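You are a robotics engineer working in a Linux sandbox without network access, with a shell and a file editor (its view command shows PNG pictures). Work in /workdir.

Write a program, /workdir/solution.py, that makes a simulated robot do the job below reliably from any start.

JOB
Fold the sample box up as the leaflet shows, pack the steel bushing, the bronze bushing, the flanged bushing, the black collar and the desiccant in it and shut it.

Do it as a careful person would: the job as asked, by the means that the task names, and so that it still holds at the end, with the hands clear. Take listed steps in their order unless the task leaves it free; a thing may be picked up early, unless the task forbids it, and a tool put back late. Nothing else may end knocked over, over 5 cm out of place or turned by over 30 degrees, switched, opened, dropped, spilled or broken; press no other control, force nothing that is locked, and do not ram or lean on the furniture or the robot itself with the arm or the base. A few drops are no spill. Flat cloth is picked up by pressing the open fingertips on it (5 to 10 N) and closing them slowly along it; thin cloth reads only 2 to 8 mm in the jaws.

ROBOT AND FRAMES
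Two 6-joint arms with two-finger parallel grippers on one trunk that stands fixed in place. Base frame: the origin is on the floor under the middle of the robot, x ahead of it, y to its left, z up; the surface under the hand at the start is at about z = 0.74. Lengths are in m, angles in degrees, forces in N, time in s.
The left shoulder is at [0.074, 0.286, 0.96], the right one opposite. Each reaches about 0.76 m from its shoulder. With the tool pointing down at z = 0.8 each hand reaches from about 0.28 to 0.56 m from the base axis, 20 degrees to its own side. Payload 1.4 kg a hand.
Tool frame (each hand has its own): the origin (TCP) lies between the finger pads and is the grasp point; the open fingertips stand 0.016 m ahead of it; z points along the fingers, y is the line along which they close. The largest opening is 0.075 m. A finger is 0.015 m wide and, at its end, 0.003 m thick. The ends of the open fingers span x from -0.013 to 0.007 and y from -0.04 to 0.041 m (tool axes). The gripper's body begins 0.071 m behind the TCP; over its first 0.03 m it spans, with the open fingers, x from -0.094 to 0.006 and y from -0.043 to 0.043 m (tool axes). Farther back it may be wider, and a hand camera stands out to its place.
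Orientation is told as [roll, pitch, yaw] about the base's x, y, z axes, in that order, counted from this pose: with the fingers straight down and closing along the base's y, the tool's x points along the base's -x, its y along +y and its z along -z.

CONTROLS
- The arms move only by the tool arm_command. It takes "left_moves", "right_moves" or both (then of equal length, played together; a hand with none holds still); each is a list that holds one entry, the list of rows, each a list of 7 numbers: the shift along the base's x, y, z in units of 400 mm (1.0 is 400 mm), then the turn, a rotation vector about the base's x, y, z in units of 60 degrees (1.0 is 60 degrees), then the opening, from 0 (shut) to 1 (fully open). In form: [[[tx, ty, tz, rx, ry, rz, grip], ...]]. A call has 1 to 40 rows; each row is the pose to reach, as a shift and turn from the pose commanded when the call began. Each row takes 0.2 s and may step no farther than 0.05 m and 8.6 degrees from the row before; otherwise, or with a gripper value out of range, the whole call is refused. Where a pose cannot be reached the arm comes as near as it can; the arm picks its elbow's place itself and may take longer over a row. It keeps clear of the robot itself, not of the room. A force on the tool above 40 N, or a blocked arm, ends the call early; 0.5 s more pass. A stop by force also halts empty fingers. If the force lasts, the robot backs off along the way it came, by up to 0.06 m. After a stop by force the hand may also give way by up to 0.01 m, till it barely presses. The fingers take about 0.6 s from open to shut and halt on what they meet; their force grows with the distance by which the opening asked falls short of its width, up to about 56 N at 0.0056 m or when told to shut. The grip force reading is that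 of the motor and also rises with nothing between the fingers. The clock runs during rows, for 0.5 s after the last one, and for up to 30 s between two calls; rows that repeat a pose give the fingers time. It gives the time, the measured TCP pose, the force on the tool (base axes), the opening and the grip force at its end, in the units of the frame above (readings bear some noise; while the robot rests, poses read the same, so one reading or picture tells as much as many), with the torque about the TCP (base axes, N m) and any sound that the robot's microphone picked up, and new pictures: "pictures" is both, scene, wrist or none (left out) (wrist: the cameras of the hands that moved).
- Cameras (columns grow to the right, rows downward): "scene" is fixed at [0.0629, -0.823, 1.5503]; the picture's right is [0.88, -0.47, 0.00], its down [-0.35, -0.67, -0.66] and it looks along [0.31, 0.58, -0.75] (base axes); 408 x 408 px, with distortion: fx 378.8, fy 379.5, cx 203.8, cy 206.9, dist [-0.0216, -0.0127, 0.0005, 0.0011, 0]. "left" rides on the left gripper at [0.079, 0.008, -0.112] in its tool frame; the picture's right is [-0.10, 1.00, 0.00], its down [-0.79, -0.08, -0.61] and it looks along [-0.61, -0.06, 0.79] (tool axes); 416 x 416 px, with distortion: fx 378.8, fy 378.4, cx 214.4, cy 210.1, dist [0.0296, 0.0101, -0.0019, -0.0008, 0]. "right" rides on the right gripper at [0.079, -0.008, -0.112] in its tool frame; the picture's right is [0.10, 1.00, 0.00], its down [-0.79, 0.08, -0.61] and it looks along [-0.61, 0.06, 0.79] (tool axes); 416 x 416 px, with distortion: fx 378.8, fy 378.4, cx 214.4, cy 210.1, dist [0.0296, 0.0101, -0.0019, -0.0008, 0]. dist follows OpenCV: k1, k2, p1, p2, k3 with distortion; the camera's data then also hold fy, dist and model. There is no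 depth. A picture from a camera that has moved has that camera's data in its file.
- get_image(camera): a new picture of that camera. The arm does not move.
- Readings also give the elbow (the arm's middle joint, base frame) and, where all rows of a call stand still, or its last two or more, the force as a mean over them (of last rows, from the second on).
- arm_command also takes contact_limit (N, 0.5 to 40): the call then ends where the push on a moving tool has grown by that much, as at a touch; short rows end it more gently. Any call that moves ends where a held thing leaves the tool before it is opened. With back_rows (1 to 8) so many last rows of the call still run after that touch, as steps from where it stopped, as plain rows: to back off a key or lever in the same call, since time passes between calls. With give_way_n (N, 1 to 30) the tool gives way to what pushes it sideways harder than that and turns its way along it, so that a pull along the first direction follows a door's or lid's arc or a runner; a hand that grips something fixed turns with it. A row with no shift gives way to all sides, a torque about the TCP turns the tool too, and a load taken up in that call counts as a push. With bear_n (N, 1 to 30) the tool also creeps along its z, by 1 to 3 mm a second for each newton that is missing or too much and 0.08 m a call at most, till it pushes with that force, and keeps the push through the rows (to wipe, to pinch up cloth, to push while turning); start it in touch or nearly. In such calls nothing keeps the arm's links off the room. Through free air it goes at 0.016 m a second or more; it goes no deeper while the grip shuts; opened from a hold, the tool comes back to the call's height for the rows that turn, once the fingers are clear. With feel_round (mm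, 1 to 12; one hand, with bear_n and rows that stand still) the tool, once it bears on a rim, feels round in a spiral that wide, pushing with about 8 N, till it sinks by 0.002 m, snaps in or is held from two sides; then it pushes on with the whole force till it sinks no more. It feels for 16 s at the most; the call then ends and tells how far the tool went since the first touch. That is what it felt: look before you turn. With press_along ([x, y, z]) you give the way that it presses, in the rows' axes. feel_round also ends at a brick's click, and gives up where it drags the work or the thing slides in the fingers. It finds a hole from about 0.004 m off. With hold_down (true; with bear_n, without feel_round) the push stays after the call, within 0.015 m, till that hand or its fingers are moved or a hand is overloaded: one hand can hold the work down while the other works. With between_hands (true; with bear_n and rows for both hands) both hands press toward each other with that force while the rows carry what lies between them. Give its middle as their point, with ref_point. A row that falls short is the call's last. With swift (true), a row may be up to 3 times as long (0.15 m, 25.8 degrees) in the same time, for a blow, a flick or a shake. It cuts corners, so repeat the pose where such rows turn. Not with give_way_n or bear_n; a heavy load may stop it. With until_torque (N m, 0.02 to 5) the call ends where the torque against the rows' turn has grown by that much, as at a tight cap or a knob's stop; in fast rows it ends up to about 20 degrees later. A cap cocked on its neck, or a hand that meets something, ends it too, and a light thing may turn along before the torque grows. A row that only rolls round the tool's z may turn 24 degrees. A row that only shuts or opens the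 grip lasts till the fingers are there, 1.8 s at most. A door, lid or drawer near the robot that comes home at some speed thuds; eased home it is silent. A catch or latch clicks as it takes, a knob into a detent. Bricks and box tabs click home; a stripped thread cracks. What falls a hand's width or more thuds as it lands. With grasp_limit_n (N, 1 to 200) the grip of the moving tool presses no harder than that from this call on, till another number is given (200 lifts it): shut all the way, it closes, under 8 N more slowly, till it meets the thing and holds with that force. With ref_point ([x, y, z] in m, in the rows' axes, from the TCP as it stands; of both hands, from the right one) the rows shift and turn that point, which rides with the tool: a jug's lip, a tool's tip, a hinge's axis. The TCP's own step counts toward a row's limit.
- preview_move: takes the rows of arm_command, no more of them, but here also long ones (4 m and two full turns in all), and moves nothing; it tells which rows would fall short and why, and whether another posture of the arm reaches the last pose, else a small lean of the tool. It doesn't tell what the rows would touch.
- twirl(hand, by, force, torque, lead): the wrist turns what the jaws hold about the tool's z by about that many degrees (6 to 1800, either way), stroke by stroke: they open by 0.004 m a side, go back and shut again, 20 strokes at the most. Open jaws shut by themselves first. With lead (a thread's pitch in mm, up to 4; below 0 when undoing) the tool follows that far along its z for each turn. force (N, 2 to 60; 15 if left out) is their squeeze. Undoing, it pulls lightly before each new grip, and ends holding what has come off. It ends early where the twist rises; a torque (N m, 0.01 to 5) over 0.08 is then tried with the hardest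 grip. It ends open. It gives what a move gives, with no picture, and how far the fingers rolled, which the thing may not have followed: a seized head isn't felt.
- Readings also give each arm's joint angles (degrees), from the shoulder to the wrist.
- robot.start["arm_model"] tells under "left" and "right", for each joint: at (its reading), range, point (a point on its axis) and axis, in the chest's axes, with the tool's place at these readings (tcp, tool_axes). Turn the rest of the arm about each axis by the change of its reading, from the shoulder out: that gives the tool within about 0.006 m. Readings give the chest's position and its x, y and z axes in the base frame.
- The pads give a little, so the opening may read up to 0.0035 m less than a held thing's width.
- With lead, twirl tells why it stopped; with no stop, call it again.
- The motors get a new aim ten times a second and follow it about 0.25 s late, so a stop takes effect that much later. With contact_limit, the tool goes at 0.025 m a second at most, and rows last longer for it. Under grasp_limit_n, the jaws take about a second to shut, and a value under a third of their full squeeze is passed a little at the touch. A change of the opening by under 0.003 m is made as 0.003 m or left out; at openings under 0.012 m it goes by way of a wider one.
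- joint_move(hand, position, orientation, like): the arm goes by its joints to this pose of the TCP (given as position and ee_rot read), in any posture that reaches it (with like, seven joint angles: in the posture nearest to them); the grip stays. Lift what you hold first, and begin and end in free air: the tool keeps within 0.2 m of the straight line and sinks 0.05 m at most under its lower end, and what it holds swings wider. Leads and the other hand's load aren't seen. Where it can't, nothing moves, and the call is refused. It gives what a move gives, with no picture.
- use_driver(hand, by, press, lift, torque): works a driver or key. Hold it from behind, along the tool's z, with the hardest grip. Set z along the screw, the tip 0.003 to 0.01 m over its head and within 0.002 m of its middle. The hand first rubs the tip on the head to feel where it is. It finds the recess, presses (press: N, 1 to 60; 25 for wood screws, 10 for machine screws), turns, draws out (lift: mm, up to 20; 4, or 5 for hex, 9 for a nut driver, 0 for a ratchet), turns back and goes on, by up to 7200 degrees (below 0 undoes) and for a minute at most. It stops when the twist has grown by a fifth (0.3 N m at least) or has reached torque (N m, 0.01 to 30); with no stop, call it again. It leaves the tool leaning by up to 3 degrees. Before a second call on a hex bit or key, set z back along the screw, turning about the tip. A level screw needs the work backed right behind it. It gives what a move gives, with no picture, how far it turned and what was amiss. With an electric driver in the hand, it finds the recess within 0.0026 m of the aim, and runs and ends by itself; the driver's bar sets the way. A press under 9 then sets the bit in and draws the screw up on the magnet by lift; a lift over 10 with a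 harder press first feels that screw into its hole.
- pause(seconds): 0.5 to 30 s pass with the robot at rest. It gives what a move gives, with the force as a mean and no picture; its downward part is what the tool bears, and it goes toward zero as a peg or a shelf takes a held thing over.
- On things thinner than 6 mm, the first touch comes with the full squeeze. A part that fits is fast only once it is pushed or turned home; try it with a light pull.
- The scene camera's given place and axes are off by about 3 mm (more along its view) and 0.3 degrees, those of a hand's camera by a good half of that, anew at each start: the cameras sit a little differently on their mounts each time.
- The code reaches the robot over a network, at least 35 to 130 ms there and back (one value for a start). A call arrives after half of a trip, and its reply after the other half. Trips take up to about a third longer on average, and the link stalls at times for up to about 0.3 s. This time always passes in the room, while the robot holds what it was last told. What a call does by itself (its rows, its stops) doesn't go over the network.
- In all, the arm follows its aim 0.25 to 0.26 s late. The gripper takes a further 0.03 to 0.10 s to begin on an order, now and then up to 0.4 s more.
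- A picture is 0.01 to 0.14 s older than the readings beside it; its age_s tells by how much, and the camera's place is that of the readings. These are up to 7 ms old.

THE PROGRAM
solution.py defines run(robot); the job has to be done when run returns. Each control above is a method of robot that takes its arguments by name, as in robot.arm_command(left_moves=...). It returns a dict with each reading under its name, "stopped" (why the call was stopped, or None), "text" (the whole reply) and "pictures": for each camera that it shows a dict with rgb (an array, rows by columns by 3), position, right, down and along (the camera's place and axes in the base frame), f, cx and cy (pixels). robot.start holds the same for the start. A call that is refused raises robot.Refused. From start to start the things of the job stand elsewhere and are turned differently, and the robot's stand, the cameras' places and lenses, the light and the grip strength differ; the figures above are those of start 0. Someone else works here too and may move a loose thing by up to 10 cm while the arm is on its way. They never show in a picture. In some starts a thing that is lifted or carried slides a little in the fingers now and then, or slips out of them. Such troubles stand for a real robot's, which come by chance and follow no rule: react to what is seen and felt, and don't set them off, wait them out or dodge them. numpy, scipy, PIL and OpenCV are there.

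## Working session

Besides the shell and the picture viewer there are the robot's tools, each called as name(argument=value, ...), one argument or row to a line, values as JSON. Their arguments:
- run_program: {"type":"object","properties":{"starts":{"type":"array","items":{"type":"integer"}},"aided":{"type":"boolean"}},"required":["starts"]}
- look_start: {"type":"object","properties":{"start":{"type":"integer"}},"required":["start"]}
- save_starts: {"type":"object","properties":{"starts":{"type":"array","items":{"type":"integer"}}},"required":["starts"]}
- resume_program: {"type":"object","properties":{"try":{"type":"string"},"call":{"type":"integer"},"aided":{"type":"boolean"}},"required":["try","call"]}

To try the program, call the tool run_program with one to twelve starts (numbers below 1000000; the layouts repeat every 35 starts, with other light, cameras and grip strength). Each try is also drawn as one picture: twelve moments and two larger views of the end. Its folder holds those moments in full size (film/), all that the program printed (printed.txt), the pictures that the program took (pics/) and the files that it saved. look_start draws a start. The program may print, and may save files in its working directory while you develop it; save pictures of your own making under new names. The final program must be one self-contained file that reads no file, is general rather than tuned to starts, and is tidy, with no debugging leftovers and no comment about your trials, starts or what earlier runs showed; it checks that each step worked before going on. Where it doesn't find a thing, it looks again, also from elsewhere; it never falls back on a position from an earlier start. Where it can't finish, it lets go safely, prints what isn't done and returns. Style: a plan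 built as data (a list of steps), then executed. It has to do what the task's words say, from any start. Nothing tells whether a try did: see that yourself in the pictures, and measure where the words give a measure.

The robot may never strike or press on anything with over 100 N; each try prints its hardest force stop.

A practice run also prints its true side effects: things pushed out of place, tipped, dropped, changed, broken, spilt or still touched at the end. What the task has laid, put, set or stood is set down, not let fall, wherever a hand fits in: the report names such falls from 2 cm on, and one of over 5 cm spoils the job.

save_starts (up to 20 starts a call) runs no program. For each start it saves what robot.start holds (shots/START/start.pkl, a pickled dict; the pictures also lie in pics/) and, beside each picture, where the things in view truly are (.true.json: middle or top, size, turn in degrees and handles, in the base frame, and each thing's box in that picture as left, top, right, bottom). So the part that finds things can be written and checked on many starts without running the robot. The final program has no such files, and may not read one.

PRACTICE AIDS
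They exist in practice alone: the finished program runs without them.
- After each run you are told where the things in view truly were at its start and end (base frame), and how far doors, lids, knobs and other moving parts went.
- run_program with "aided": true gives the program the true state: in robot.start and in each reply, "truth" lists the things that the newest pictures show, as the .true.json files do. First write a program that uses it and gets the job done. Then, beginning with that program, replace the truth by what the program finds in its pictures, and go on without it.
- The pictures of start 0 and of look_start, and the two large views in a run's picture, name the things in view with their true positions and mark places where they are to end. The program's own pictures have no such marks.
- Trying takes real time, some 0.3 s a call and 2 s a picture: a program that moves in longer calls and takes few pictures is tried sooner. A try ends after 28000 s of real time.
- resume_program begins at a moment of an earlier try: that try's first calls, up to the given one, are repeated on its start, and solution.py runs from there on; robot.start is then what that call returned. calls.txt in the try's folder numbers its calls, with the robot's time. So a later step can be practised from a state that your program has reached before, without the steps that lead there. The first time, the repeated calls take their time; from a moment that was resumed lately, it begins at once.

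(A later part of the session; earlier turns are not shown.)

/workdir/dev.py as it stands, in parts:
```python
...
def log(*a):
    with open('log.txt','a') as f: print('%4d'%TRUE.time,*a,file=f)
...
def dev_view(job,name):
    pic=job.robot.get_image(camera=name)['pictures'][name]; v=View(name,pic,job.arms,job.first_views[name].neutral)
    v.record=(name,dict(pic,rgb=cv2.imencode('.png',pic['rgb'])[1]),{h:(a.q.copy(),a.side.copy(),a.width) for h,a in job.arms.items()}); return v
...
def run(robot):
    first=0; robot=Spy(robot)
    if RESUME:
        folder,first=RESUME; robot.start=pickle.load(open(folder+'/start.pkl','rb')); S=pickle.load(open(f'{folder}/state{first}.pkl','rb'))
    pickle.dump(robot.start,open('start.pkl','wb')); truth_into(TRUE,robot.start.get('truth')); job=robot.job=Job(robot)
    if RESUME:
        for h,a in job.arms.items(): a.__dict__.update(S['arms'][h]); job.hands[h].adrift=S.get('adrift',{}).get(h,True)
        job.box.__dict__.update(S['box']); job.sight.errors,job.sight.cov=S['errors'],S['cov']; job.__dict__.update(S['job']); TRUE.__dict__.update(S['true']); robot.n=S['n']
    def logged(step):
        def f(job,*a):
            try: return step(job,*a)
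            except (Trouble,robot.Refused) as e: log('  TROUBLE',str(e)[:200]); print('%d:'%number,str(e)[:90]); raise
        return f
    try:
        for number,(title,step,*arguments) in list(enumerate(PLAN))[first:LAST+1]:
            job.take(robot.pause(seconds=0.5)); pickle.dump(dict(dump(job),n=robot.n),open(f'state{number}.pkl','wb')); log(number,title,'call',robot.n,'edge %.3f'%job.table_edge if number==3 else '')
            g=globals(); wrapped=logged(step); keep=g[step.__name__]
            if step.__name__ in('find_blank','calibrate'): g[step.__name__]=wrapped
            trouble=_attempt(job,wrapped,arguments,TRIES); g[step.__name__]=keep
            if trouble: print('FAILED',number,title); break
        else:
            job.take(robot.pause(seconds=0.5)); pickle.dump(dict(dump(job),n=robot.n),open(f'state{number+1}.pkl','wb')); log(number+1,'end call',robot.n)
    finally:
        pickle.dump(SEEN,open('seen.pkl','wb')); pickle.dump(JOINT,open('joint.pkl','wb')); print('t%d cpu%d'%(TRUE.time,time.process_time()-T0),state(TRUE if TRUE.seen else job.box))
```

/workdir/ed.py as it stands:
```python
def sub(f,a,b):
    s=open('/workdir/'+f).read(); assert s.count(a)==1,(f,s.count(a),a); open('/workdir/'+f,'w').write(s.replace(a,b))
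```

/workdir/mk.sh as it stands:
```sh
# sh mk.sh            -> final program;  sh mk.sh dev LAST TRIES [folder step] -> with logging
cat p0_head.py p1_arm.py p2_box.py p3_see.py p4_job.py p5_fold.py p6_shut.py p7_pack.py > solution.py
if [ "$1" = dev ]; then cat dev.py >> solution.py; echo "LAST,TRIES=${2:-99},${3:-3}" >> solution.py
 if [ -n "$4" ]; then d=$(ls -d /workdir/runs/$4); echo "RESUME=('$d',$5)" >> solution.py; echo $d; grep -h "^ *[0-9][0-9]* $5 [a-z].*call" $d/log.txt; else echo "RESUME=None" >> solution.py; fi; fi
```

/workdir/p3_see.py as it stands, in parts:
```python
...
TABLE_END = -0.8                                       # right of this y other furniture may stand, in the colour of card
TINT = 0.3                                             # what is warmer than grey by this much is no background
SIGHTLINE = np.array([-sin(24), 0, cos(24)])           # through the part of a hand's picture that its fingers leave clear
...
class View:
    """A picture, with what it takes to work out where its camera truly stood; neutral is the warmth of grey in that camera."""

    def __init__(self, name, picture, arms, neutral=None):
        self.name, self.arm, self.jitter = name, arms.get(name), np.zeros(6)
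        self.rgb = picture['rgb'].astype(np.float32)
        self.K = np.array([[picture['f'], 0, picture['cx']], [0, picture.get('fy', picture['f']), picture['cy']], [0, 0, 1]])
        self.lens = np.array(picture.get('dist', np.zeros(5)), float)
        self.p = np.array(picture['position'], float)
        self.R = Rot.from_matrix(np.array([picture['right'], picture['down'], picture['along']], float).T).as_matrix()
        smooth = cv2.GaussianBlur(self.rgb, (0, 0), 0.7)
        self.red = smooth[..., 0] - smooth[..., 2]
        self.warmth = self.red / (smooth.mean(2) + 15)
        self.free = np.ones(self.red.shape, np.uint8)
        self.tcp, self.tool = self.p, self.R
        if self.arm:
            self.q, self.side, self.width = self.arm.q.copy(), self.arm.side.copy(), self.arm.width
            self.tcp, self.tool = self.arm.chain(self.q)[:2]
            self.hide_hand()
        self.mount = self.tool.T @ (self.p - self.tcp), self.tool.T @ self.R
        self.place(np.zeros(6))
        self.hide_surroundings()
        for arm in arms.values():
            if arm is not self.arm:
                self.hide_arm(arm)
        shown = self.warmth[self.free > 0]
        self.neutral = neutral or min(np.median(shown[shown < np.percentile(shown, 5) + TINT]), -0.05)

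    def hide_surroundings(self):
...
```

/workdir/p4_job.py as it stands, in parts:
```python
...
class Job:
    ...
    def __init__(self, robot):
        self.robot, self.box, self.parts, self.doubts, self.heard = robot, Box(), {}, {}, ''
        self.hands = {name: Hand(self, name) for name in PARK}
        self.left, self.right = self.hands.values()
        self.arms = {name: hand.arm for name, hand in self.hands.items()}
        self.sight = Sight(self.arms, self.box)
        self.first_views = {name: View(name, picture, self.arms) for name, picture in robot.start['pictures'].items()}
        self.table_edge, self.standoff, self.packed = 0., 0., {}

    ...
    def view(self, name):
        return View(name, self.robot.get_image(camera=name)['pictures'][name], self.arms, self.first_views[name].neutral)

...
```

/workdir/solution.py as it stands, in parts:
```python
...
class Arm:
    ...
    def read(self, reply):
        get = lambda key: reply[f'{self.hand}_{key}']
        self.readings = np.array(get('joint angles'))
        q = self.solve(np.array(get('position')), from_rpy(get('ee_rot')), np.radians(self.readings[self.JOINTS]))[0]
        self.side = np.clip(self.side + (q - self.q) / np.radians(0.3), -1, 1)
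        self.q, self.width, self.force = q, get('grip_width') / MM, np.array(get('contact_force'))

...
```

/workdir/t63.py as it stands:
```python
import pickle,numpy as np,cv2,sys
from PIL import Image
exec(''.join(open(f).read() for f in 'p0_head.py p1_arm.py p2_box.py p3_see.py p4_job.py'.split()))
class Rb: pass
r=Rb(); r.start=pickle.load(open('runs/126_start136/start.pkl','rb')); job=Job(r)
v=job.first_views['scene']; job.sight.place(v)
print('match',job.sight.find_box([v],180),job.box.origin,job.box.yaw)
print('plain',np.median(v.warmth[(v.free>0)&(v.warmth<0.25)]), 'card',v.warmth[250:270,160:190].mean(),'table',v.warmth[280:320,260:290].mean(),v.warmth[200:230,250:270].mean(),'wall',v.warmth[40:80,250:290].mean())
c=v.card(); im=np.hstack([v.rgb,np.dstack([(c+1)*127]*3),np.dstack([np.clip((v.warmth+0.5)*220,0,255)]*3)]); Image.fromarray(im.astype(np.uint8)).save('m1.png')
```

View /workdir/m1.png

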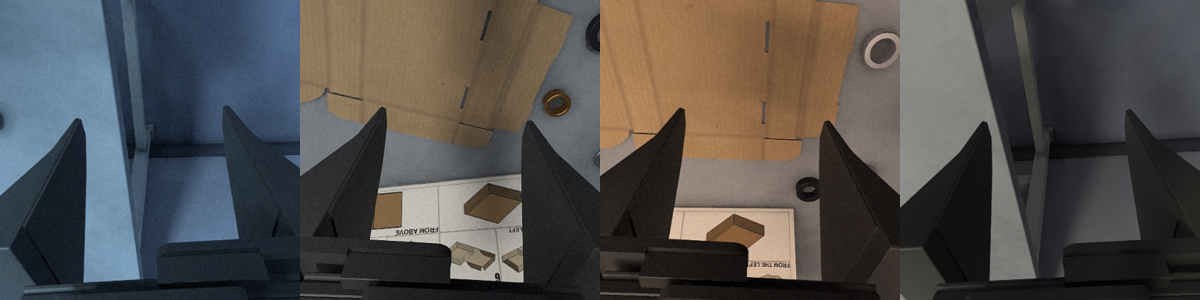

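```bash
cd /workdir; python - <<'E'
from ed import sub
sub('p3_see.py','''camera truly stood; neutral is the warmth of grey in that camera."""

    def __init__(self, name, picture, arms, neutral=None):''','''camera truly stood; casts collects that camera's colour cast."""

    def __init__(self, name, picture, arms, casts):''')
sub('p3_see.py','''        self.neutral = neutral or min(np.median(shown[shown < np.percentile(shown, 5) + TINT]), -0.05)
''','''        if len(shown):
            casts.append(np.median(shown[shown < np.percentile(shown, 5) + TINT]))
        self.cast = min(np.median(casts or [0]), -0.05)
''')
s=open('p3_see.py').read().replace('self.neutral','self.cast'); open('p3_see.py','w').write(s)
sub('p3_see.py','# what is warmer than grey by this much is no background',"# what is warmer than the camera's cast by this much is no background")
sub('p4_job.py',"self.arms, self.first_views[name].neutral)","self.arms, self.casts[name])")
sub('p4_job.py',"""        self.first_views = {name: View(name, picture, self.arms) for name, picture in robot.start['pictures'].items()}
""","""        self.casts = {name: [] for name in robot.start['pictures']}
        self.first_views = {name: View(name, robot.start['pictures'][name], self.arms, casts) for name, casts in self.casts.items()}
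""")
sub('dev.py',"job.first_views[name].neutral)","job.casts[name])")
sub('dev.py',"    finally:\n","    finally:\n        log('casts',{k:np.round(100*np.percentile(v,[0,25,50,75,100])) for k,v in job.casts.items()})\n")
E
python t63.py; sh mk.sh; timeout 500 python dry.py 3 | tail -2; sh mk.sh dev; python -m py_compile solution.py
```

```text
match 0.9535868278725866 [ 0.412 -0.112  0.74 ] -32.0
plain -0.24158509 card 0.2041564 table -0.23400943 -0.24956167 wall -0.30493003
3 shut the lid TROUBLE the lid does not stay shut
3 done t2444 n758 p176 cpu40
```

run_program(
  starts=[136,348,349,309,343,338,304,365,308,362,359,364],
  aided=true,
)

```text
start 136: the program ran to its end; ended at 2661 s after 1008 calls; force stops 0; side effects: none; picture: runs/131_start136/film.png
truly, at the start (base frame, m): sample box middle [0.414, -0.119, 0.741], turned 148.0 degrees; steel bushing middle [0.407, 0.137, 0.75], turned -97.0 degrees; sample box inside top [0.413, -0.12, 0.743], turned 148.0 degrees; bronze bushing middle [0.654, 0.118, 0.75], turned -25.0 degrees; flanged bushing middle [0.502, 0.284, 0.75], turned -65.0 degrees; black collar middle [0.49, 0.194, 0.748], turned 87.0 degrees; desiccant middle [0.381, 0.206, 0.75], turned -153.0 degrees; sample box right side middle [0.311, -0.056, 0.741], turned to 0.0 degrees (shut 90.0, open 0.0); sample box right back ear middle [0.257, -0.145, 0.741], turned to 0.0 degrees (shut 90.0, open 0.0); sample box right front ear middle [0.368, 0.036, 0.741], turned to -0.0 degrees (shut 90.0, open 0.0); sample box back wall middle [0.359, -0.208, 0.741], turned to -0.0 degrees (shut 90.0, open 0.0); sample box front wall middle [0.469, -0.029, 0.741], turned to -0.0 degrees (shut 90.0, open 0.0); sample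 box right lid wing middle [0.211, -0.238, 0.741], turned to 0.0 degrees (shut 90.0, open 0.0); sample box wall top middle [0.483, -0.006, 0.741], turned to -0.0 degrees (shut 90.0, open 0.0); sample box inner wall middle [0.497, 0.016, 0.741], turned to -0.0 degrees (shut 90.0, open 0.0); sample box lid middle [0.306, -0.293, 0.741], turned to -0.0 degrees (shut 90.0, open 0.0)
truly, at the end (base frame, m): sample box middle [0.395, -0.226, 0.741], turned 179.0 degrees; steel bushing middle [0.387, -0.201, 0.753], turned -136.0 degrees; bronze bushing middle [0.448, -0.204, 0.753], turned -99.0 degrees; flanged bushing middle [0.417, -0.255, 0.753], turned -169.0 degrees; desiccant middle [0.34, -0.199, 0.753], turned 134.0 degrees; sample box right back ear middle [0.324, -0.304, 0.765], turned to 89.5 degrees (shut 90.0, open 0.0); sample box back wall middle [0.394, -0.308, 0.765], turned to 88.8 degrees (shut 90.0, open 0.0); sample box right lid wing middle [0.302, -0.229, 0.767], turned to 87.8 degrees (shut 90.0, open 0.0); sample box lid middle [0.395, -0.232, 0.785], turned to 93.6 degrees (shut 90.0, open 0.0); sample box right side middle [0.298, -0.225, 0.765], turned to 89.5 degrees (shut 90.0, open 0.0); sample box left side middle [0.492, -0.227, 0.765], turned to 89.5 degrees (shut 90.0, open 0.0); sample box wall top middle [0.396, -0.148, 0.789], turned to 89.5 degrees (shut 90.0, open 0.0); sample box inner wall middle [0.396, -0.151, 0.765], turned to 89.7 degrees (shut 90.0, open 0.0); sample box front wall middle [0.396, -0.144, 0.765], turned to 89.4 degrees (shut 90.0, open 0.0)
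truly, parts that move: sample box right side turns from 90 (shut) to 0 (open) degrees: 0 at the start, 0 to 143.6 on the way, 89.5 at the end; sample box right back ear turns from 90 (shut) to 0 (open) degrees: 0 at the start, -21.2 to 138.8 on the way, 89.5 at the end; sample box right front ear turns from 90 (shut) to 0 (open) degrees: -0 at the start, -21.2 to 140 on the way, 89.6 at the end; sample box back wall turns from 90 (shut) to 0 (open) degrees: -0 at the start, -0.8 to 90.1 on the way, 88.8 at the end; sample box front wall turns from 90 (shut) to 0 (open) degrees: -0 at the start, -1.4 to 90.6 on the way, 89.4 at the end; sample box right lid wing turns from 90 (shut) to 0 (open) degrees: 0 at the start, 0 to 148.1 on the way, 87.8 at the end; sample box wall top turns from 90 (shut) to 0 (open) degrees: -0 at the start, -0.1 to 91 on the way, 89.5 at the end; sample box inner wall turns from 90 (shut) to 0 (open) degrees: -0 at the start, -1.3 to 123.2 on the way, 89.7 at the end
t2660 cpu65 |395 -226 -0.6 0| fr=89 top=90 in=90 bk=89 lid=94 fl=86 ns=90 nfe=90 nbe=90 nw=88 fs=90 ffe=90 fbe=90 fw=88

start 348: the program ran to its end; ended at 2574 s after 993 calls; force stops 0; side effects: none; picture: runs/131_start348/film.png
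truly, at the start (base frame, m): sample box middle [0.369, -0.282, 0.741], turned 175.0 degrees; steel bushing middle [0.371, 0.169, 0.75], turned 85.0 degrees; sample box inside top [0.369, -0.284, 0.743], turned 175.0 degrees; bronze bushing middle [0.411, -0.073, 0.75], turned -29.0 degrees; flanged bushing middle [0.502, 0.06, 0.75], turned -174.0 degrees; black collar middle [0.305, -0.048, 0.748], turned 125.0 degrees; desiccant middle [0.392, 0.085, 0.75], turned -80.0 degrees; sample box right side middle [0.249, -0.271, 0.741], turned to 0.0 degrees (shut 90.0, open 0.0); sample box front wall middle [0.378, -0.177, 0.741], turned to -0.0 degrees (shut 90.0, open 0.0); sample box right front ear middle [0.259, -0.164, 0.741], turned to -0.0 degrees (shut 90.0, open 0.0); sample box wall top middle [0.381, -0.151, 0.741], turned to -0.0 degrees (shut 90.0, open 0.0); sample box inner wall middle [0.383, -0.124, 0.741], turned to 0.0 degrees (shut 90.0, open 0.0); sample box back wall middle [0.359, -0.387, 0.741], turned to -0.0 degrees (shut 90.0, open 0.0); sample box right back ear middle [0.24, -0.376, 0.741], turned to 0.0 degrees (shut 90.0, open 0.0); sample box left side middle [0.488, -0.293, 0.741], turned to 0.0 degrees (shut 90.0, open 0.0); sample box left front ear middle [0.498, -0.186, 0.741], turned to -0.0 degrees (shut 90.0, open 0.0)
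truly, at the end (base frame, m): sample box middle [0.398, -0.227, 0.741], turned 180.0 degrees; steel bushing middle [0.393, -0.203, 0.753], turned 42.0 degrees; bronze bushing middle [0.448, -0.205, 0.753], turned -162.0 degrees; flanged bushing middle [0.417, -0.259, 0.753], turned 161.0 degrees; black collar middle [0.363, -0.259, 0.751], turned 105.0 degrees; sample box right back ear middle [0.328, -0.305, 0.765], turned to 89.7 degrees (shut 90.0, open 0.0); sample box back wall middle [0.398, -0.309, 0.765], turned to 89.0 degrees (shut 90.0, open 0.0); sample box right lid wing middle [0.306, -0.23, 0.767], turned to 87.8 degrees (shut 90.0, open 0.0); sample box right side middle [0.302, -0.227, 0.765], turned to 89.5 degrees (shut 90.0, open 0.0); sample box lid middle [0.398, -0.233, 0.785], turned to 93.5 degrees (shut 90.0, open 0.0); sample box left side middle [0.495, -0.227, 0.765], turned to 89.5 degrees (shut 90.0, open 0.0); sample box wall top middle [0.399, -0.149, 0.789], turned to 89.0 degrees (shut 90.0, open 0.0); sample box front wall middle [0.399, -0.145, 0.765], turned to 89.4 degrees (shut 90.0, open 0.0)
truly, parts that move: sample box right side turns from 90 (shut) to 0 (open) degrees: 0 at the start, 0 to 143.3 on the way, 89.5 at the end; sample box front wall turns from 90 (shut) to 0 (open) degrees: -0 at the start, -0.5 to 90.6 on the way, 89.4 at the end; sample box right front ear turns from 90 (shut) to 0 (open) degrees: -0 at the start, -20.3 to 138.8 on the way, 89.6 at the end; sample box wall top turns from 90 (shut) to 0 (open) degrees: -0 at the start, -0.1 to 89.5 on the way, 89 at the end; sample box inner wall turns from 90 (shut) to 0 (open) degrees: 0 at the start, -0.9 to 122.2 on the way, 90.1 at the end; sample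 box back wall turns from 90 (shut) to 0 (open) degrees: -0 at the start, -0.8 to 90.4 on the way, 89 at the end; sample box right back ear turns from 90 (shut) to 0 (open) degrees: 0 at the start, -20.3 to 138.5 on the way, 89.7 at the end; sample box left side turns from 90 (shut) to 0 (open) degrees: 0 at the start, 0 to 141 on the way, 89.5 at the end
t2574 cpu62 |398 -227 -0.1 0| fr=89 top=89 in=90 bk=89 lid=94 fl=86 ns=90 nfe=90 nbe=90 nw=88 fs=90 ffe=90 fbe=90 fw=88

start 349: the program ran to its end; ended at 2736 s after 1061 calls; force stops 3, the hardest at 40 N; side effects: none; picture: runs/131_start349/film.png
truly, at the start (base frame, m): sample box middle [0.407, -0.271, 0.741], turned -170.0 degrees; steel bushing middle [0.327, -0.066, 0.75], turned -66.0 degrees; sample box inside top [0.407, -0.273, 0.743], turned -170.0 degrees; bronze bushing middle [0.478, 0.116, 0.75], turned 13.0 degrees; flanged bushing middle [0.53, 0.003, 0.75], turned 57.0 degrees; black collar middle [0.578, -0.077, 0.748], turned 94.0 degrees; desiccant middle [0.665, 0.015, 0.75], turned 141.0 degrees; sample box right front ear middle [0.271, -0.185, 0.741], turned to -0.0 degrees (shut 90.0, open 0.0); sample box front wall middle [0.39, -0.167, 0.741], turned to -0.0 degrees (shut 90.0, open 0.0); sample box right side middle [0.289, -0.291, 0.741], turned to 0.0 degrees (shut 90.0, open 0.0); sample box wall top middle [0.385, -0.141, 0.741], turned to -0.0 degrees (shut 90.0, open 0.0); sample box inner wall middle [0.381, -0.115, 0.741], turned to 0.0 degrees (shut 90.0, open 0.0); sample box right back ear middle [0.306, -0.394, 0.741], turned to 0.0 degrees (shut 90.0, open 0.0); sample box back wall middle [0.425, -0.375, 0.741], turned to -0.0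 degrees (shut 90.0, open 0.0); sample box left front ear middle [0.508, -0.145, 0.741], turned to -0.0 degrees (shut 90.0, open 0.0); sample box left side middle [0.526, -0.251, 0.741], turned to 0.0 degrees (shut 90.0, open 0.0)
truly, at the end (base frame, m): sample box middle [0.413, -0.235, 0.741], turned 179.0 degrees; desiccant middle [0.361, -0.207, 0.753], turned 77.0 degrees; sample box right back ear middle [0.342, -0.313, 0.765], turned to 89.5 degrees (shut 90.0, open 0.0); sample box back wall middle [0.412, -0.317, 0.765], turned to 89.1 degrees (shut 90.0, open 0.0); sample box right lid wing middle [0.32, -0.238, 0.767], turned to 87.7 degrees (shut 90.0, open 0.0); sample box right side middle [0.316, -0.234, 0.765], turned to 89.5 degrees (shut 90.0, open 0.0); sample box lid middle [0.413, -0.241, 0.785], turned to 93.4 degrees (shut 90.0, open 0.0); sample box left back ear middle [0.482, -0.314, 0.765], turned to 89.5 degrees (shut 90.0, open 0.0); sample box wall top middle [0.413, -0.157, 0.789], turned to 88.8 degrees (shut 90.0, open 0.0); sample box left lid wing middle [0.505, -0.239, 0.767], turned to 87.7 degrees (shut 90.0, open 0.0); sample box left side middle [0.509, -0.236, 0.765], turned to 89.5 degrees (shut 90.0, open 0.0); sample box lid flap middle [0.413, -0.164, 0.763], turned to 86.6 degrees (shut 90.0, open 0.0); sample box inner wall middle [0.413, -0.16, 0.766], turned to 90.3 degrees (shut 90.0, open 0.0); sample box front wall middle [0.413, -0.153, 0.765], turned to 89.4 degrees (shut 90.0, open 0.0)
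truly, parts that move: sample box right front ear turns from 90 (shut) to 0 (open) degrees: -0 at the start, -19.5 to 139.6 on the way, 89.6 at the end; sample box front wall turns from 90 (shut) to 0 (open) degrees: -0 at the start, -1.5 to 90.6 on the way, 89.4 at the end; sample box right side turns from 90 (shut) to 0 (open) degrees: 0 at the start, 0 to 143 on the way, 89.5 at the end; sample box wall top turns from 90 (shut) to 0 (open) degrees: -0 at the start, -0.1 to 90.6 on the way, 88.8 at the end; sample box inner wall turns from 90 (shut) to 0 (open) degrees: 0 at the start, -0.9 to 124.3 on the way, 90.3 at the end; sample box right back ear turns from 90 (shut) to 0 (open) degrees: 0 at the start, -19.5 to 138.5 on the way, 89.5 at the end; sample box back wall turns from 90 (shut) to 0 (open) degrees: -0 at the start, -1.1 to 89.1 on the way, 89.1 at the end; sample box left front ear turns from 90 (shut) to 0 (open) degrees: -0 at the start, -24.3 to 138.8 on the way, 89.6 at the end
t2735 cpu68 |413 -235 -0.5 0| fr=89 top=89 in=90 bk=89 lid=93 fl=87 ns=90 nfe=90 nbe=90 nw=88 fs=90 ffe=90 fbe=90 fw=88

start 309: the program ran to its end; ended at 2590 s after 994 calls; force stops 0; side effects: none; picture: runs/131_start309/film.png
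truly, at the start (base frame, m): sample box middle [0.478, -0.141, 0.741], turned 159.0 degrees; steel bushing middle [0.539, 0.107, 0.75], turned 32.0 degrees; sample box inside top [0.478, -0.143, 0.743], turned 159.0 degrees; bronze bushing middle [0.657, 0.13, 0.75], turned -37.0 degrees; flanged bushing middle [0.602, 0.25, 0.75], turned 27.0 degrees; black collar middle [0.485, 0.251, 0.748], turned -150.0 degrees; desiccant middle [0.371, 0.139, 0.75], turned -85.0 degrees; sample box right side middle [0.366, -0.098, 0.741], turned to 0.0 degrees (shut 90.0, open 0.0); sample box right front ear middle [0.405, 0.002, 0.741], turned to -0.0 degrees (shut 90.0, open 0.0); sample box right back ear middle [0.329, -0.196, 0.741], turned to 0.0 degrees (shut 90.0, open 0.0); sample box right lid wing middle [0.3, -0.296, 0.741], turned to 0.0 degrees (shut 90.0, open 0.0); sample box front wall middle [0.516, -0.043, 0.741], turned to -0.0 degrees (shut 90.0, open 0.0); sample box back wall middle [0.44, -0.24, 0.741], turned to -0.0 degrees (shut 90.0, open 0.0); sample box wall top middle [0.526, -0.018, 0.741], turned to -0.0 degrees (shut 90.0, open 0.0); sample box inner wall middle [0.536, 0.006, 0.741], turned to 0.0 degrees (shut 90.0, open 0.0); sample box lid middle [0.404, -0.333, 0.741], turned to -0.0 degrees (shut 90.0, open 0.0)
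truly, at the end (base frame, m): sample box middle [0.417, -0.232, 0.741], turned 177.0 degrees; steel bushing middle [0.418, -0.208, 0.753], turned -129.0 degrees; sample box inside top [0.417, -0.233, 0.743], turned 177.0 degrees; bronze bushing middle [0.469, -0.206, 0.753], turned -113.0 degrees; flanged bushing middle [0.438, -0.266, 0.753], turned -60.0 degrees; black collar middle [0.383, -0.26, 0.751], turned 140.0 degrees; sample box right back ear middle [0.343, -0.307, 0.765], turned to 89.5 degrees (shut 90.0, open 0.0); sample box back wall middle [0.413, -0.313, 0.765], turned to 89.2 degrees (shut 90.0, open 0.0); sample box right lid wing middle [0.324, -0.231, 0.767], turned to 87.7 degrees (shut 90.0, open 0.0); sample box right side middle [0.32, -0.227, 0.765], turned to 89.5 degrees (shut 90.0, open 0.0); sample box lid middle [0.416, -0.237, 0.785], turned to 93.3 degrees (shut 90.0, open 0.0); sample box wall top middle [0.42, -0.153, 0.789], turned to 89.7 degrees (shut 90.0, open 0.0); sample box left side middle [0.513, -0.236, 0.765], turned to 89.5 degrees (shut 90.0, open 0.0); sample box inner wall middle [0.42, -0.157, 0.765], turned to 89.4 degrees (shut 90.0, open 0.0); sample box front wall middle [0.42, -0.15, 0.765], turned to 89.4 degrees (shut 90.0, open 0.0)
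truly, parts that move: sample box right side turns from 90 (shut) to 0 (open) degrees: 0 at the start, 0 to 142.8 on the way, 89.5 at the end; sample box right front ear turns from 90 (shut) to 0 (open) degrees: -0 at the start, -19.1 to 139.9 on the way, 89.6 at the end; sample box right back ear turns from 90 (shut) to 0 (open) degrees: 0 at the start, -19.1 to 139 on the way, 89.5 at the end; sample box right lid wing turns from 90 (shut) to 0 (open) degrees: 0 at the start, 0 to 145.4 on the way, 87.7 at the end; sample box front wall turns from 90 (shut) to 0 (open) degrees: -0 at the start, -0.9 to 90.6 on the way, 89.4 at the end; sample box back wall turns from 90 (shut) to 0 (open) degrees: -0 at the start, -0.5 to 89.3 on the way, 89.2 at the end; sample box wall top turns from 90 (shut) to 0 (open) degrees: -0 at the start, -0.1 to 90.5 on the way, 89.7 at the end; sample box inner wall turns from 90 (shut) to 0 (open) degrees: 0 at the start, -1 to 123.2 on the way, 89.4 at the end
t2589 cpu65 |417 -232 -2.6 0| fr=89 top=90 in=89 bk=89 lid=93 fl=87 ns=90 nfe=90 nbe=90 nw=88 fs=90 ffe=90 fbe=90 fw=88

start 343: the program ran to its end; ended at 2693 s after 1009 calls; force stops 0; side effects: none; picture: runs/131_start343/film.png
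truly, at the start (base frame, m): sample box middle [0.411, -0.188, 0.741], turned -172.0 degrees; steel bushing middle [0.411, 0.04, 0.75], turned -21.0 degrees; sample box inside top [0.411, -0.19, 0.743], turned -172.0 degrees; bronze bushing middle [0.645, 0.136, 0.75], turned -91.0 degrees; flanged bushing middle [0.339, 0.098, 0.75], turned 171.0 degrees; black collar middle [0.527, 0.032, 0.748], turned 165.0 degrees; desiccant middle [0.601, 0.037, 0.75], turned 101.0 degrees; sample box right side middle [0.292, -0.205, 0.741], turned to 0.0 degrees (shut 90.0, open 0.0); sample box front wall middle [0.396, -0.084, 0.741], turned to -0.0 degrees (shut 90.0, open 0.0); sample box right front ear middle [0.277, -0.099, 0.741], turned to -0.0 degrees (shut 90.0, open 0.0); sample box wall top middle [0.392, -0.057, 0.741], turned to -0.0 degrees (shut 90.0, open 0.0); sample box inner wall middle [0.388, -0.031, 0.741], turned to 0.0 degrees (shut 90.0, open 0.0); sample box back wall middle [0.426, -0.292, 0.741], turned to -0.0 degrees (shut 90.0, open 0.0); sample box right back ear middle [0.308, -0.309, 0.741], turned to 0.0 degrees (shut 90.0, open 0.0); sample box left side middle [0.53, -0.17, 0.741], turned to 0.0 degrees (shut 90.0, open 0.0); sample box left front ear middle [0.514, -0.064, 0.741], turned to -0.0 degrees (shut 90.0, open 0.0)
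truly, at the end (base frame, m): sample box middle [0.377, -0.225, 0.741], turned 177.0 degrees; bronze bushing middle [0.43, -0.202, 0.753], turned -168.0 degrees; flanged bushing middle [0.399, -0.256, 0.753], turned 28.0 degrees; black collar middle [0.345, -0.254, 0.751], turned 117.0 degrees; desiccant middle [0.328, -0.197, 0.753], turned 31.0 degrees; sample box right back ear middle [0.304, -0.3, 0.765], turned to 89.6 degrees (shut 90.0, open 0.0); sample box back wall middle [0.373, -0.306, 0.765], turned to 89.7 degrees (shut 90.0, open 0.0); sample box left back ear middle [0.444, -0.306, 0.765], turned to 89.6 degrees (shut 90.0, open 0.0); sample box lid middle [0.377, -0.23, 0.785], turned to 92.7 degrees (shut 90.0, open 0.0); sample box right lid wing middle [0.284, -0.223, 0.767], turned to 87.8 degrees (shut 90.0, open 0.0); sample box right side middle [0.281, -0.22, 0.765], turned to 89.7 degrees (shut 90.0, open 0.0); sample box left lid wing middle [0.47, -0.232, 0.767], turned to 87.7 degrees (shut 90.0, open 0.0); sample box left side middle [0.474, -0.229, 0.765], turned to 89.5 degrees (shut 90.0, open 0.0); sample box wall top middle [0.381, -0.146, 0.788], turned to 93.0 degrees (shut 90.0, open 0.0); sample box inner wall middle [0.38, -0.15, 0.765], turned to 86.2 degrees (shut 90.0, open 0.0); sample box front wall middle [0.381, -0.143, 0.765], turned to 89.4 degrees (shut 90.0, open 0.0)
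truly, parts that move: sample box right side turns from 90 (shut) to 0 (open) degrees: 0 at the start, 0 to 144 on the way, 89.7 at the end; sample box front wall turns from 90 (shut) to 0 (open) degrees: -0 at the start, -1.4 to 90.6 on the way, 89.4 at the end; sample box right front ear turns from 90 (shut) to 0 (open) degrees: -0 at the start, -22.2 to 138.3 on the way, 89.6 at the end; sample box wall top turns from 90 (shut) to 0 (open) degrees: -0 at the start, -0.1 to 94.7 on the way, 93 at the end; sample box inner wall turns from 90 (shut) to 0 (open) degrees: 0 at the start, 0 to 122.5 on the way, 86.2 at the end; sample box back wall turns from 90 (shut) to 0 (open) degrees: -0 at the start, -1 to 89.8 on the way, 89.7 at the end; sample box right back ear turns from 90 (shut) to 0 (open) degrees: 0 at the start, -22.2 to 138.9 on the way, 89.6 at the end; sample box left side turns from 90 (shut) to 0 (open) degrees: 0 at the start, 0 to 147.1 on the way, 89.5 at the end
t2692 cpu74 |377 -225 -2.7 0| fr=89 top=93 in=86 bk=90 lid=93 fl=87 ns=90 nfe=90 nbe=90 nw=88 fs=90 ffe=90 fbe=90 fw=88

start 338: the program ran to its end; ended at 2559 s after 979 calls; force stops 0; side effects: none; picture: runs/131_start338/film.png
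truly, at the start (base frame, m): sample box middle [0.421, -0.213, 0.741], turned -176.0 degrees; steel bushing middle [0.528, 0.021, 0.75], turned -137.0 degrees; sample box inside top [0.421, -0.215, 0.743], turned -176.0 degrees; bronze bushing middle [0.587, 0.095, 0.75], turned -80.0 degrees; flanged bushing middle [0.491, 0.192, 0.75], turned -173.0 degrees; black collar middle [0.334, 0.13, 0.748], turned 145.0 degrees; desiccant middle [0.367, 0.018, 0.75], turned 110.0 degrees; sample box right front ear middle [0.294, -0.114, 0.741], turned to -0.0 degrees (shut 90.0, open 0.0); sample box right side middle [0.301, -0.221, 0.741], turned to 0.0 degrees (shut 90.0, open 0.0); sample box front wall middle [0.414, -0.108, 0.741], turned to -0.0 degrees (shut 90.0, open 0.0); sample box wall top middle [0.412, -0.081, 0.741], turned to -0.0 degrees (shut 90.0, open 0.0); sample box inner wall middle [0.411, -0.055, 0.741], turned to 0.0 degrees (shut 90.0, open 0.0); sample box right back ear middle [0.308, -0.326, 0.741], turned to 0.0 degrees (shut 90.0, open 0.0); sample box back wall middle [0.428, -0.318, 0.741], turned to -0.0 degrees (shut 90.0, open 0.0); sample box left front ear middle [0.534, -0.098, 0.741], turned to -0.0 degrees (shut 90.0, open 0.0); sample box left side middle [0.541, -0.205, 0.741], turned to 0.0 degrees (shut 90.0, open 0.0)
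truly, at the end (base frame, m): flanged bushing middle [0.413, -0.262, 0.753], turned -162.0 degrees; desiccant middle [0.339, -0.204, 0.753], turned 61.0 degrees; sample box right back ear middle [0.317, -0.307, 0.765], turned to 89.4 degrees (shut 90.0, open 0.0); sample box back wall middle [0.387, -0.314, 0.765], turned to 87.9 degrees (shut 90.0, open 0.0); sample box lid middle [0.39, -0.238, 0.785], turned to 94.5 degrees (shut 90.0, open 0.0); sample box right lid wing middle [0.298, -0.232, 0.767], turned to 87.8 degrees (shut 90.0, open 0.0); sample box right side middle [0.294, -0.227, 0.765], turned to 89.8 degrees (shut 90.0, open 0.0); sample box left side middle [0.487, -0.236, 0.765], turned to 89.8 degrees (shut 90.0, open 0.0); sample box wall top middle [0.394, -0.153, 0.788], turned to 94.9 degrees (shut 90.0, open 0.0); sample box inner wall middle [0.394, -0.157, 0.765], turned to 84.2 degrees (shut 90.0, open 0.0); sample box front wall middle [0.394, -0.15, 0.765], turned to 89.4 degrees (shut 90.0, open 0.0)
truly, parts that move: sample box right front ear turns from 90 (shut) to 0 (open) degrees: -0 at the start, -20.3 to 138.1 on the way, 89.6 at the end; sample box right side turns from 90 (shut) to 0 (open) degrees: 0 at the start, 0 to 143.3 on the way, 89.8 at the end; sample box front wall turns from 90 (shut) to 0 (open) degrees: -0 at the start, -0.2 to 90.9 on the way, 89.4 at the end; sample box wall top turns from 90 (shut) to 0 (open) degrees: -0 at the start, -0.1 to 128.1 on the way, 94.9 at the end; sample box inner wall turns from 90 (shut) to 0 (open) degrees: 0 at the start, -0.6 to 108.8 on the way, 84.2 at the end; sample box right back ear turns from 90 (shut) to 0 (open) degrees: 0 at the start, -20.3 to 137.8 on the way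, 89.4 at the end; sample box back wall turns from 90 (shut) to 0 (open) degrees: -0 at the start, -0.8 to 90.5 on the way, 87.9 at the end; sample box left front ear turns from 90 (shut) to 0 (open) degrees: -0 at the start, -10.4 to 139.1 on the way, 89.6 at the end
t2559 cpu61 |391 -231 -2.6 0| fr=89 top=95 in=84 bk=88 lid=94 fl=85 ns=90 nfe=90 nbe=89 nw=88 fs=90 ffe=90 fbe=89 fw=88

start 304: the program ran to its end; ended at 2568 s after 978 calls; force stops 1, the hardest at 40 N; side effects: none; picture: runs/131_start304/film.png
truly, at the start (base frame, m): sample box middle [0.438, -0.227, 0.741], turned 150.0 degrees; steel bushing middle [0.334, 0.055, 0.75], turned 20.0 degrees; sample box inside top [0.437, -0.229, 0.743], turned 150.0 degrees; bronze bushing middle [0.424, 0.124, 0.75], turned -102.0 degrees; flanged bushing middle [0.434, 0.053, 0.75], turned -96.0 degrees; black collar middle [0.525, 0.004, 0.748], turned 130.0 degrees; desiccant middle [0.616, 0.065, 0.75], turned -141.0 degrees; sample box right side middle [0.333, -0.168, 0.741], turned to 0.0 degrees (shut 90.0, open 0.0); sample box right front ear middle [0.387, -0.074, 0.741], turned to -0.0 degrees (shut 90.0, open 0.0); sample box right back ear middle [0.282, -0.259, 0.741], turned to 0.0 degrees (shut 90.0, open 0.0); sample box front wall middle [0.49, -0.136, 0.741], turned to -0.0 degrees (shut 90.0, open 0.0); sample box wall top middle [0.503, -0.113, 0.741], turned to -0.0 degrees (shut 90.0, open 0.0); sample box back wall middle [0.385, -0.319, 0.741], turned to -0.0 degrees (shut 90.0, open 0.0); sample box inner wall middle [0.516, -0.09, 0.741], turned to 0.0 degrees (shut 90.0, open 0.0); sample box right lid wing middle [0.239, -0.354, 0.741], turned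 to 0.0 degrees (shut 90.0, open 0.0); sample box lid middle [0.336, -0.406, 0.741], turned to 0.0 degrees (shut 90.0, open 0.0)
truly, at the end (base frame, m): sample box middle [0.399, -0.234, 0.741], turned -180.0 degrees; flanged bushing middle [0.421, -0.265, 0.753], turned -125.0 degrees; black collar middle [0.358, -0.265, 0.751], turned 98.0 degrees; desiccant middle [0.346, -0.208, 0.753], turned 152.0 degrees; sample box right back ear middle [0.329, -0.313, 0.765], turned to 89.6 degrees (shut 90.0, open 0.0); sample box back wall middle [0.399, -0.316, 0.765], turned to 89.8 degrees (shut 90.0, open 0.0); sample box right lid wing middle [0.306, -0.238, 0.767], turned to 87.8 degrees (shut 90.0, open 0.0); sample box right side middle [0.302, -0.235, 0.765], turned to 89.8 degrees (shut 90.0, open 0.0); sample box lid middle [0.399, -0.24, 0.785], turned to 92.7 degrees (shut 90.0, open 0.0); sample box left back ear middle [0.469, -0.312, 0.765], turned to 89.6 degrees (shut 90.0, open 0.0); sample box left lid wing middle [0.492, -0.237, 0.767], turned to 87.8 degrees (shut 90.0, open 0.0); sample box wall top middle [0.398, -0.156, 0.788], turned to 94.8 degrees (shut 90.0, open 0.0); sample box left side middle [0.495, -0.234, 0.765], turned to 89.8 degrees (shut 90.0, open 0.0); sample box lid flap middle [0.399, -0.163, 0.763], turned to 87.4 degrees (shut 90.0, open 0.0); sample box inner wall middle [0.398, -0.16, 0.765], turned to 84.4 degrees (shut 90.0, open 0.0); sample box front wall middle [0.398, -0.153, 0.765], turned to 89.4 degrees (shut 90.0, open 0.0)
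truly, parts that move: sample box right side turns from 90 (shut) to 0 (open) degrees: 0 at the start, 0 to 140.7 on the way, 89.8 at the end; sample box right front ear turns from 90 (shut) to 0 (open) degrees: -0 at the start, -12.9 to 139.9 on the way, 89.6 at the end; sample box right back ear turns from 90 (shut) to 0 (open) degrees: 0 at the start, -12.9 to 139.5 on the way, 89.6 at the end; sample box front wall turns from 90 (shut) to 0 (open) degrees: -0 at the start, -0.6 to 90.6 on the way, 89.4 at the end; sample box wall top turns from 90 (shut) to 0 (open) degrees: -0 at the start, -0 to 99.2 on the way, 94.8 at the end; sample box back wall turns from 90 (shut) to 0 (open) degrees: -0 at the start, -0.9 to 89.8 on the way, 89.8 at the end; sample box inner wall turns from 90 (shut) to 0 (open) degrees: 0 at the start, -1.3 to 110 on the way, 84.4 at the end; sample box right lid wing turns from 90 (shut) to 0 (open) degrees: 0 at the start, 0 to 142.9 on the way, 87.8 at the end
t2568 cpu63 |399 -234 0.3 0| fr=89 top=95 in=84 bk=90 lid=93 fl=87 ns=90 nfe=90 nbe=90 nw=88 fs=90 ffe=90 fbe=90 fw=88

start 365: the program ran to its end; ended at 2649 s after 1028 calls; force stops 1, the hardest at 40 N; side effects: none; picture: runs/131_start365/film.png
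truly, at the start (base frame, m): sample box middle [0.491, -0.295, 0.741], turned -167.0 degrees; steel bushing middle [0.58, 0.079, 0.75], turned -155.0 degrees; sample box inside top [0.491, -0.296, 0.743], turned -167.0 degrees; bronze bushing middle [0.476, 0.153, 0.75], turned 168.0 degrees; flanged bushing middle [0.598, 0.162, 0.75], turned 44.0 degrees; black collar middle [0.391, 0.211, 0.748], turned 35.0 degrees; desiccant middle [0.405, 0.057, 0.75], turned 129.0 degrees; sample box right front ear middle [0.35, -0.216, 0.741], turned to -0.0 degrees (shut 90.0, open 0.0); sample box inner wall middle [0.456, -0.14, 0.741], turned to 0.0 degrees (shut 90.0, open 0.0); sample box wall top middle [0.462, -0.166, 0.741], turned to -0.0 degrees (shut 90.0, open 0.0); sample box front wall middle [0.468, -0.192, 0.741], turned to -0.0 degrees (shut 90.0, open 0.0); sample box right side middle [0.374, -0.321, 0.741], turned to 0.0 degrees (shut 90.0, open 0.0); sample box left front ear middle [0.585, -0.164, 0.741], turned to -0.0 degrees (shut 90.0, open 0.0); sample box right back ear middle [0.397, -0.423, 0.741], turned to 0.0 degrees (shut 90.0, open 0.0); sample box left side middle [0.608, -0.268, 0.741], turned to 0.0 degrees (shut 90.0, open 0.0); sample box back wall middle [0.514, -0.397, 0.741], turned to -0.0 degrees (shut 90.0, open 0.0)
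truly, at the end (base frame, m): sample box middle [0.416, -0.229, 0.741], turned 178.0 degrees; steel bushing middle [0.419, -0.206, 0.753], turned 137.0 degrees; sample box inside top [0.416, -0.231, 0.743], turned 178.0 degrees; bronze bushing middle [0.47, -0.207, 0.753], turned 97.0 degrees; flanged bushing middle [0.439, -0.262, 0.753], turned -48.0 degrees; black collar middle [0.383, -0.26, 0.751], turned -25.0 degrees; sample box right back ear middle [0.344, -0.306, 0.765], turned to 89.6 degrees (shut 90.0, open 0.0); sample box back wall middle [0.414, -0.311, 0.765], turned to 88.8 degrees (shut 90.0, open 0.0); sample box right lid wing middle [0.323, -0.23, 0.767], turned to 87.7 degrees (shut 90.0, open 0.0); sample box right side middle [0.32, -0.226, 0.765], turned to 89.5 degrees (shut 90.0, open 0.0); sample box lid middle [0.416, -0.235, 0.785], turned to 93.6 degrees (shut 90.0, open 0.0); sample box wall top middle [0.419, -0.151, 0.789], turned to 88.7 degrees (shut 90.0, open 0.0); sample box left side middle [0.513, -0.232, 0.765], turned to 89.5 degrees (shut 90.0, open 0.0); sample box inner wall middle [0.418, -0.155, 0.766], turned to 90.4 degrees (shut 90.0, open 0.0); sample box front wall middle [0.419, -0.147, 0.765], turned to 89.4 degrees (shut 90.0, open 0.0)
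truly, parts that move: sample box right front ear turns from 90 (shut) to 0 (open) degrees: -0 at the start, -24.2 to 139.5 on the way, 89.6 at the end; sample box inner wall turns from 90 (shut) to 0 (open) degrees: 0 at the start, -0.6 to 124.2 on the way, 90.4 at the end; sample box wall top turns from 90 (shut) to 0 (open) degrees: -0 at the start, -0 to 90.3 on the way, 88.7 at the end; sample box front wall turns from 90 (shut) to 0 (open) degrees: -0 at the start, -1.9 to 90.7 on the way, 89.4 at the end; sample box right side turns from 90 (shut) to 0 (open) degrees: 0 at the start, 0 to 144.7 on the way, 89.5 at the end; sample box left front ear turns from 90 (shut) to 0 (open) degrees: -0 at the start, -10.9 to 132.3 on the way, 89.6 at the end; sample box right back ear turns from 90 (shut) to 0 (open) degrees: 0 at the start, -24.2 to 138.5 on the way, 89.6 at the end; sample box left side turns from 90 (shut) to 0 (open) degrees: 0 at the start, 0 to 141.3 on the way, 89.5 at the end
t2648 cpu65 |416 -229 -1.7 0| fr=89 top=89 in=90 bk=89 lid=94 fl=86 ns=90 nfe=90 nbe=90 nw=88 fs=90 ffe=90 fbe=90 fw=88

start 308: the program ran to its end; ended at 2553 s after 990 calls; force stops 1, the hardest at 40 N; side effects: none; picture: runs/131_start308/film.png
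truly, at the start (base frame, m): sample box middle [0.411, -0.188, 0.741], turned -172.0 degrees; steel bushing middle [0.411, 0.04, 0.75], turned -21.0 degrees; sample box inside top [0.411, -0.19, 0.743], turned -172.0 degrees; bronze bushing middle [0.645, 0.136, 0.75], turned -91.0 degrees; flanged bushing middle [0.339, 0.098, 0.75], turned 171.0 degrees; black collar middle [0.527, 0.032, 0.748], turned 165.0 degrees; desiccant middle [0.601, 0.037, 0.75], turned 101.0 degrees; sample box right side middle [0.292, -0.205, 0.741], turned to 0.0 degrees (shut 90.0, open 0.0); sample box right front ear middle [0.277, -0.099, 0.741], turned to -0.0 degrees (shut 90.0, open 0.0); sample box front wall middle [0.396, -0.084, 0.741], turned to -0.0 degrees (shut 90.0, open 0.0); sample box right back ear middle [0.308, -0.309, 0.741], turned to 0.0 degrees (shut 90.0, open 0.0); sample box back wall middle [0.426, -0.292, 0.741], turned to -0.0 degrees (shut 90.0, open 0.0); sample box wall top middle [0.392, -0.057, 0.741], turned to -0.0 degrees (shut 90.0, open 0.0); sample box inner wall middle [0.388, -0.031, 0.741], turned to 0.0 degrees (shut 90.0, open 0.0); sample box left side middle [0.53, -0.17, 0.741], turned to 0.0 degrees (shut 90.0, open 0.0); sample box left front ear middle [0.514, -0.064, 0.741], turned to -0.0 degrees (shut 90.0, open 0.0)
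truly, at the end (base frame, m): sample box middle [0.379, -0.225, 0.741], turned 177.0 degrees; black collar middle [0.349, -0.253, 0.751], turned 88.0 degrees; desiccant middle [0.328, -0.193, 0.753], turned 36.0 degrees; sample box right back ear middle [0.305, -0.3, 0.765], turned to 89.5 degrees (shut 90.0, open 0.0); sample box back wall middle [0.375, -0.307, 0.765], turned to 89.2 degrees (shut 90.0, open 0.0); sample box left back ear middle [0.445, -0.307, 0.765], turned to 89.5 degrees (shut 90.0, open 0.0); sample box lid middle [0.378, -0.231, 0.785], turned to 93.2 degrees (shut 90.0, open 0.0); sample box right lid wing middle [0.286, -0.224, 0.767], turned to 87.8 degrees (shut 90.0, open 0.0); sample box right side middle [0.282, -0.221, 0.765], turned to 89.5 degrees (shut 90.0, open 0.0); sample box left side middle [0.475, -0.229, 0.765], turned to 89.5 degrees (shut 90.0, open 0.0); sample box wall top middle [0.382, -0.147, 0.788], turned to 91.7 degrees (shut 90.0, open 0.0); sample box lid flap middle [0.382, -0.154, 0.763], turned to 86.8 degrees (shut 90.0, open 0.0); sample box front wall middle [0.382, -0.143, 0.765], turned to 89.4 degrees (shut 90.0, open 0.0)
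truly, parts that move: sample box right side turns from 90 (shut) to 0 (open) degrees: 0 at the start, 0 to 143.6 on the way, 89.5 at the end; sample box right front ear turns from 90 (shut) to 0 (open) degrees: -0 at the start, -9.4 to 139.4 on the way, 89.6 at the end; sample box front wall turns from 90 (shut) to 0 (open) degrees: -0 at the start, -1.9 to 90.6 on the way, 89.4 at the end; sample box right back ear turns from 90 (shut) to 0 (open) degrees: 0 at the start, -21.1 to 138.6 on the way, 89.5 at the end; sample box back wall turns from 90 (shut) to 0 (open) degrees: -0 at the start, -0.9 to 90.4 on the way, 89.2 at the end; sample box wall top turns from 90 (shut) to 0 (open) degrees: -0 at the start, -0.1 to 93.3 on the way, 91.7 at the end; sample box inner wall turns from 90 (shut) to 0 (open) degrees: 0 at the start, -0.8 to 122.7 on the way, 87.4 at the end; sample box left side turns from 90 (shut) to 0 (open) degrees: 0 at the start, 0 to 143.9 on the way, 89.5 at the end
t2552 cpu62 |379 -225 -2.4 0| fr=89 top=92 in=87 bk=89 lid=93 fl=87 ns=90 nfe=90 nbe=90 nw=88 fs=90 ffe=90 fbe=90 fw=88

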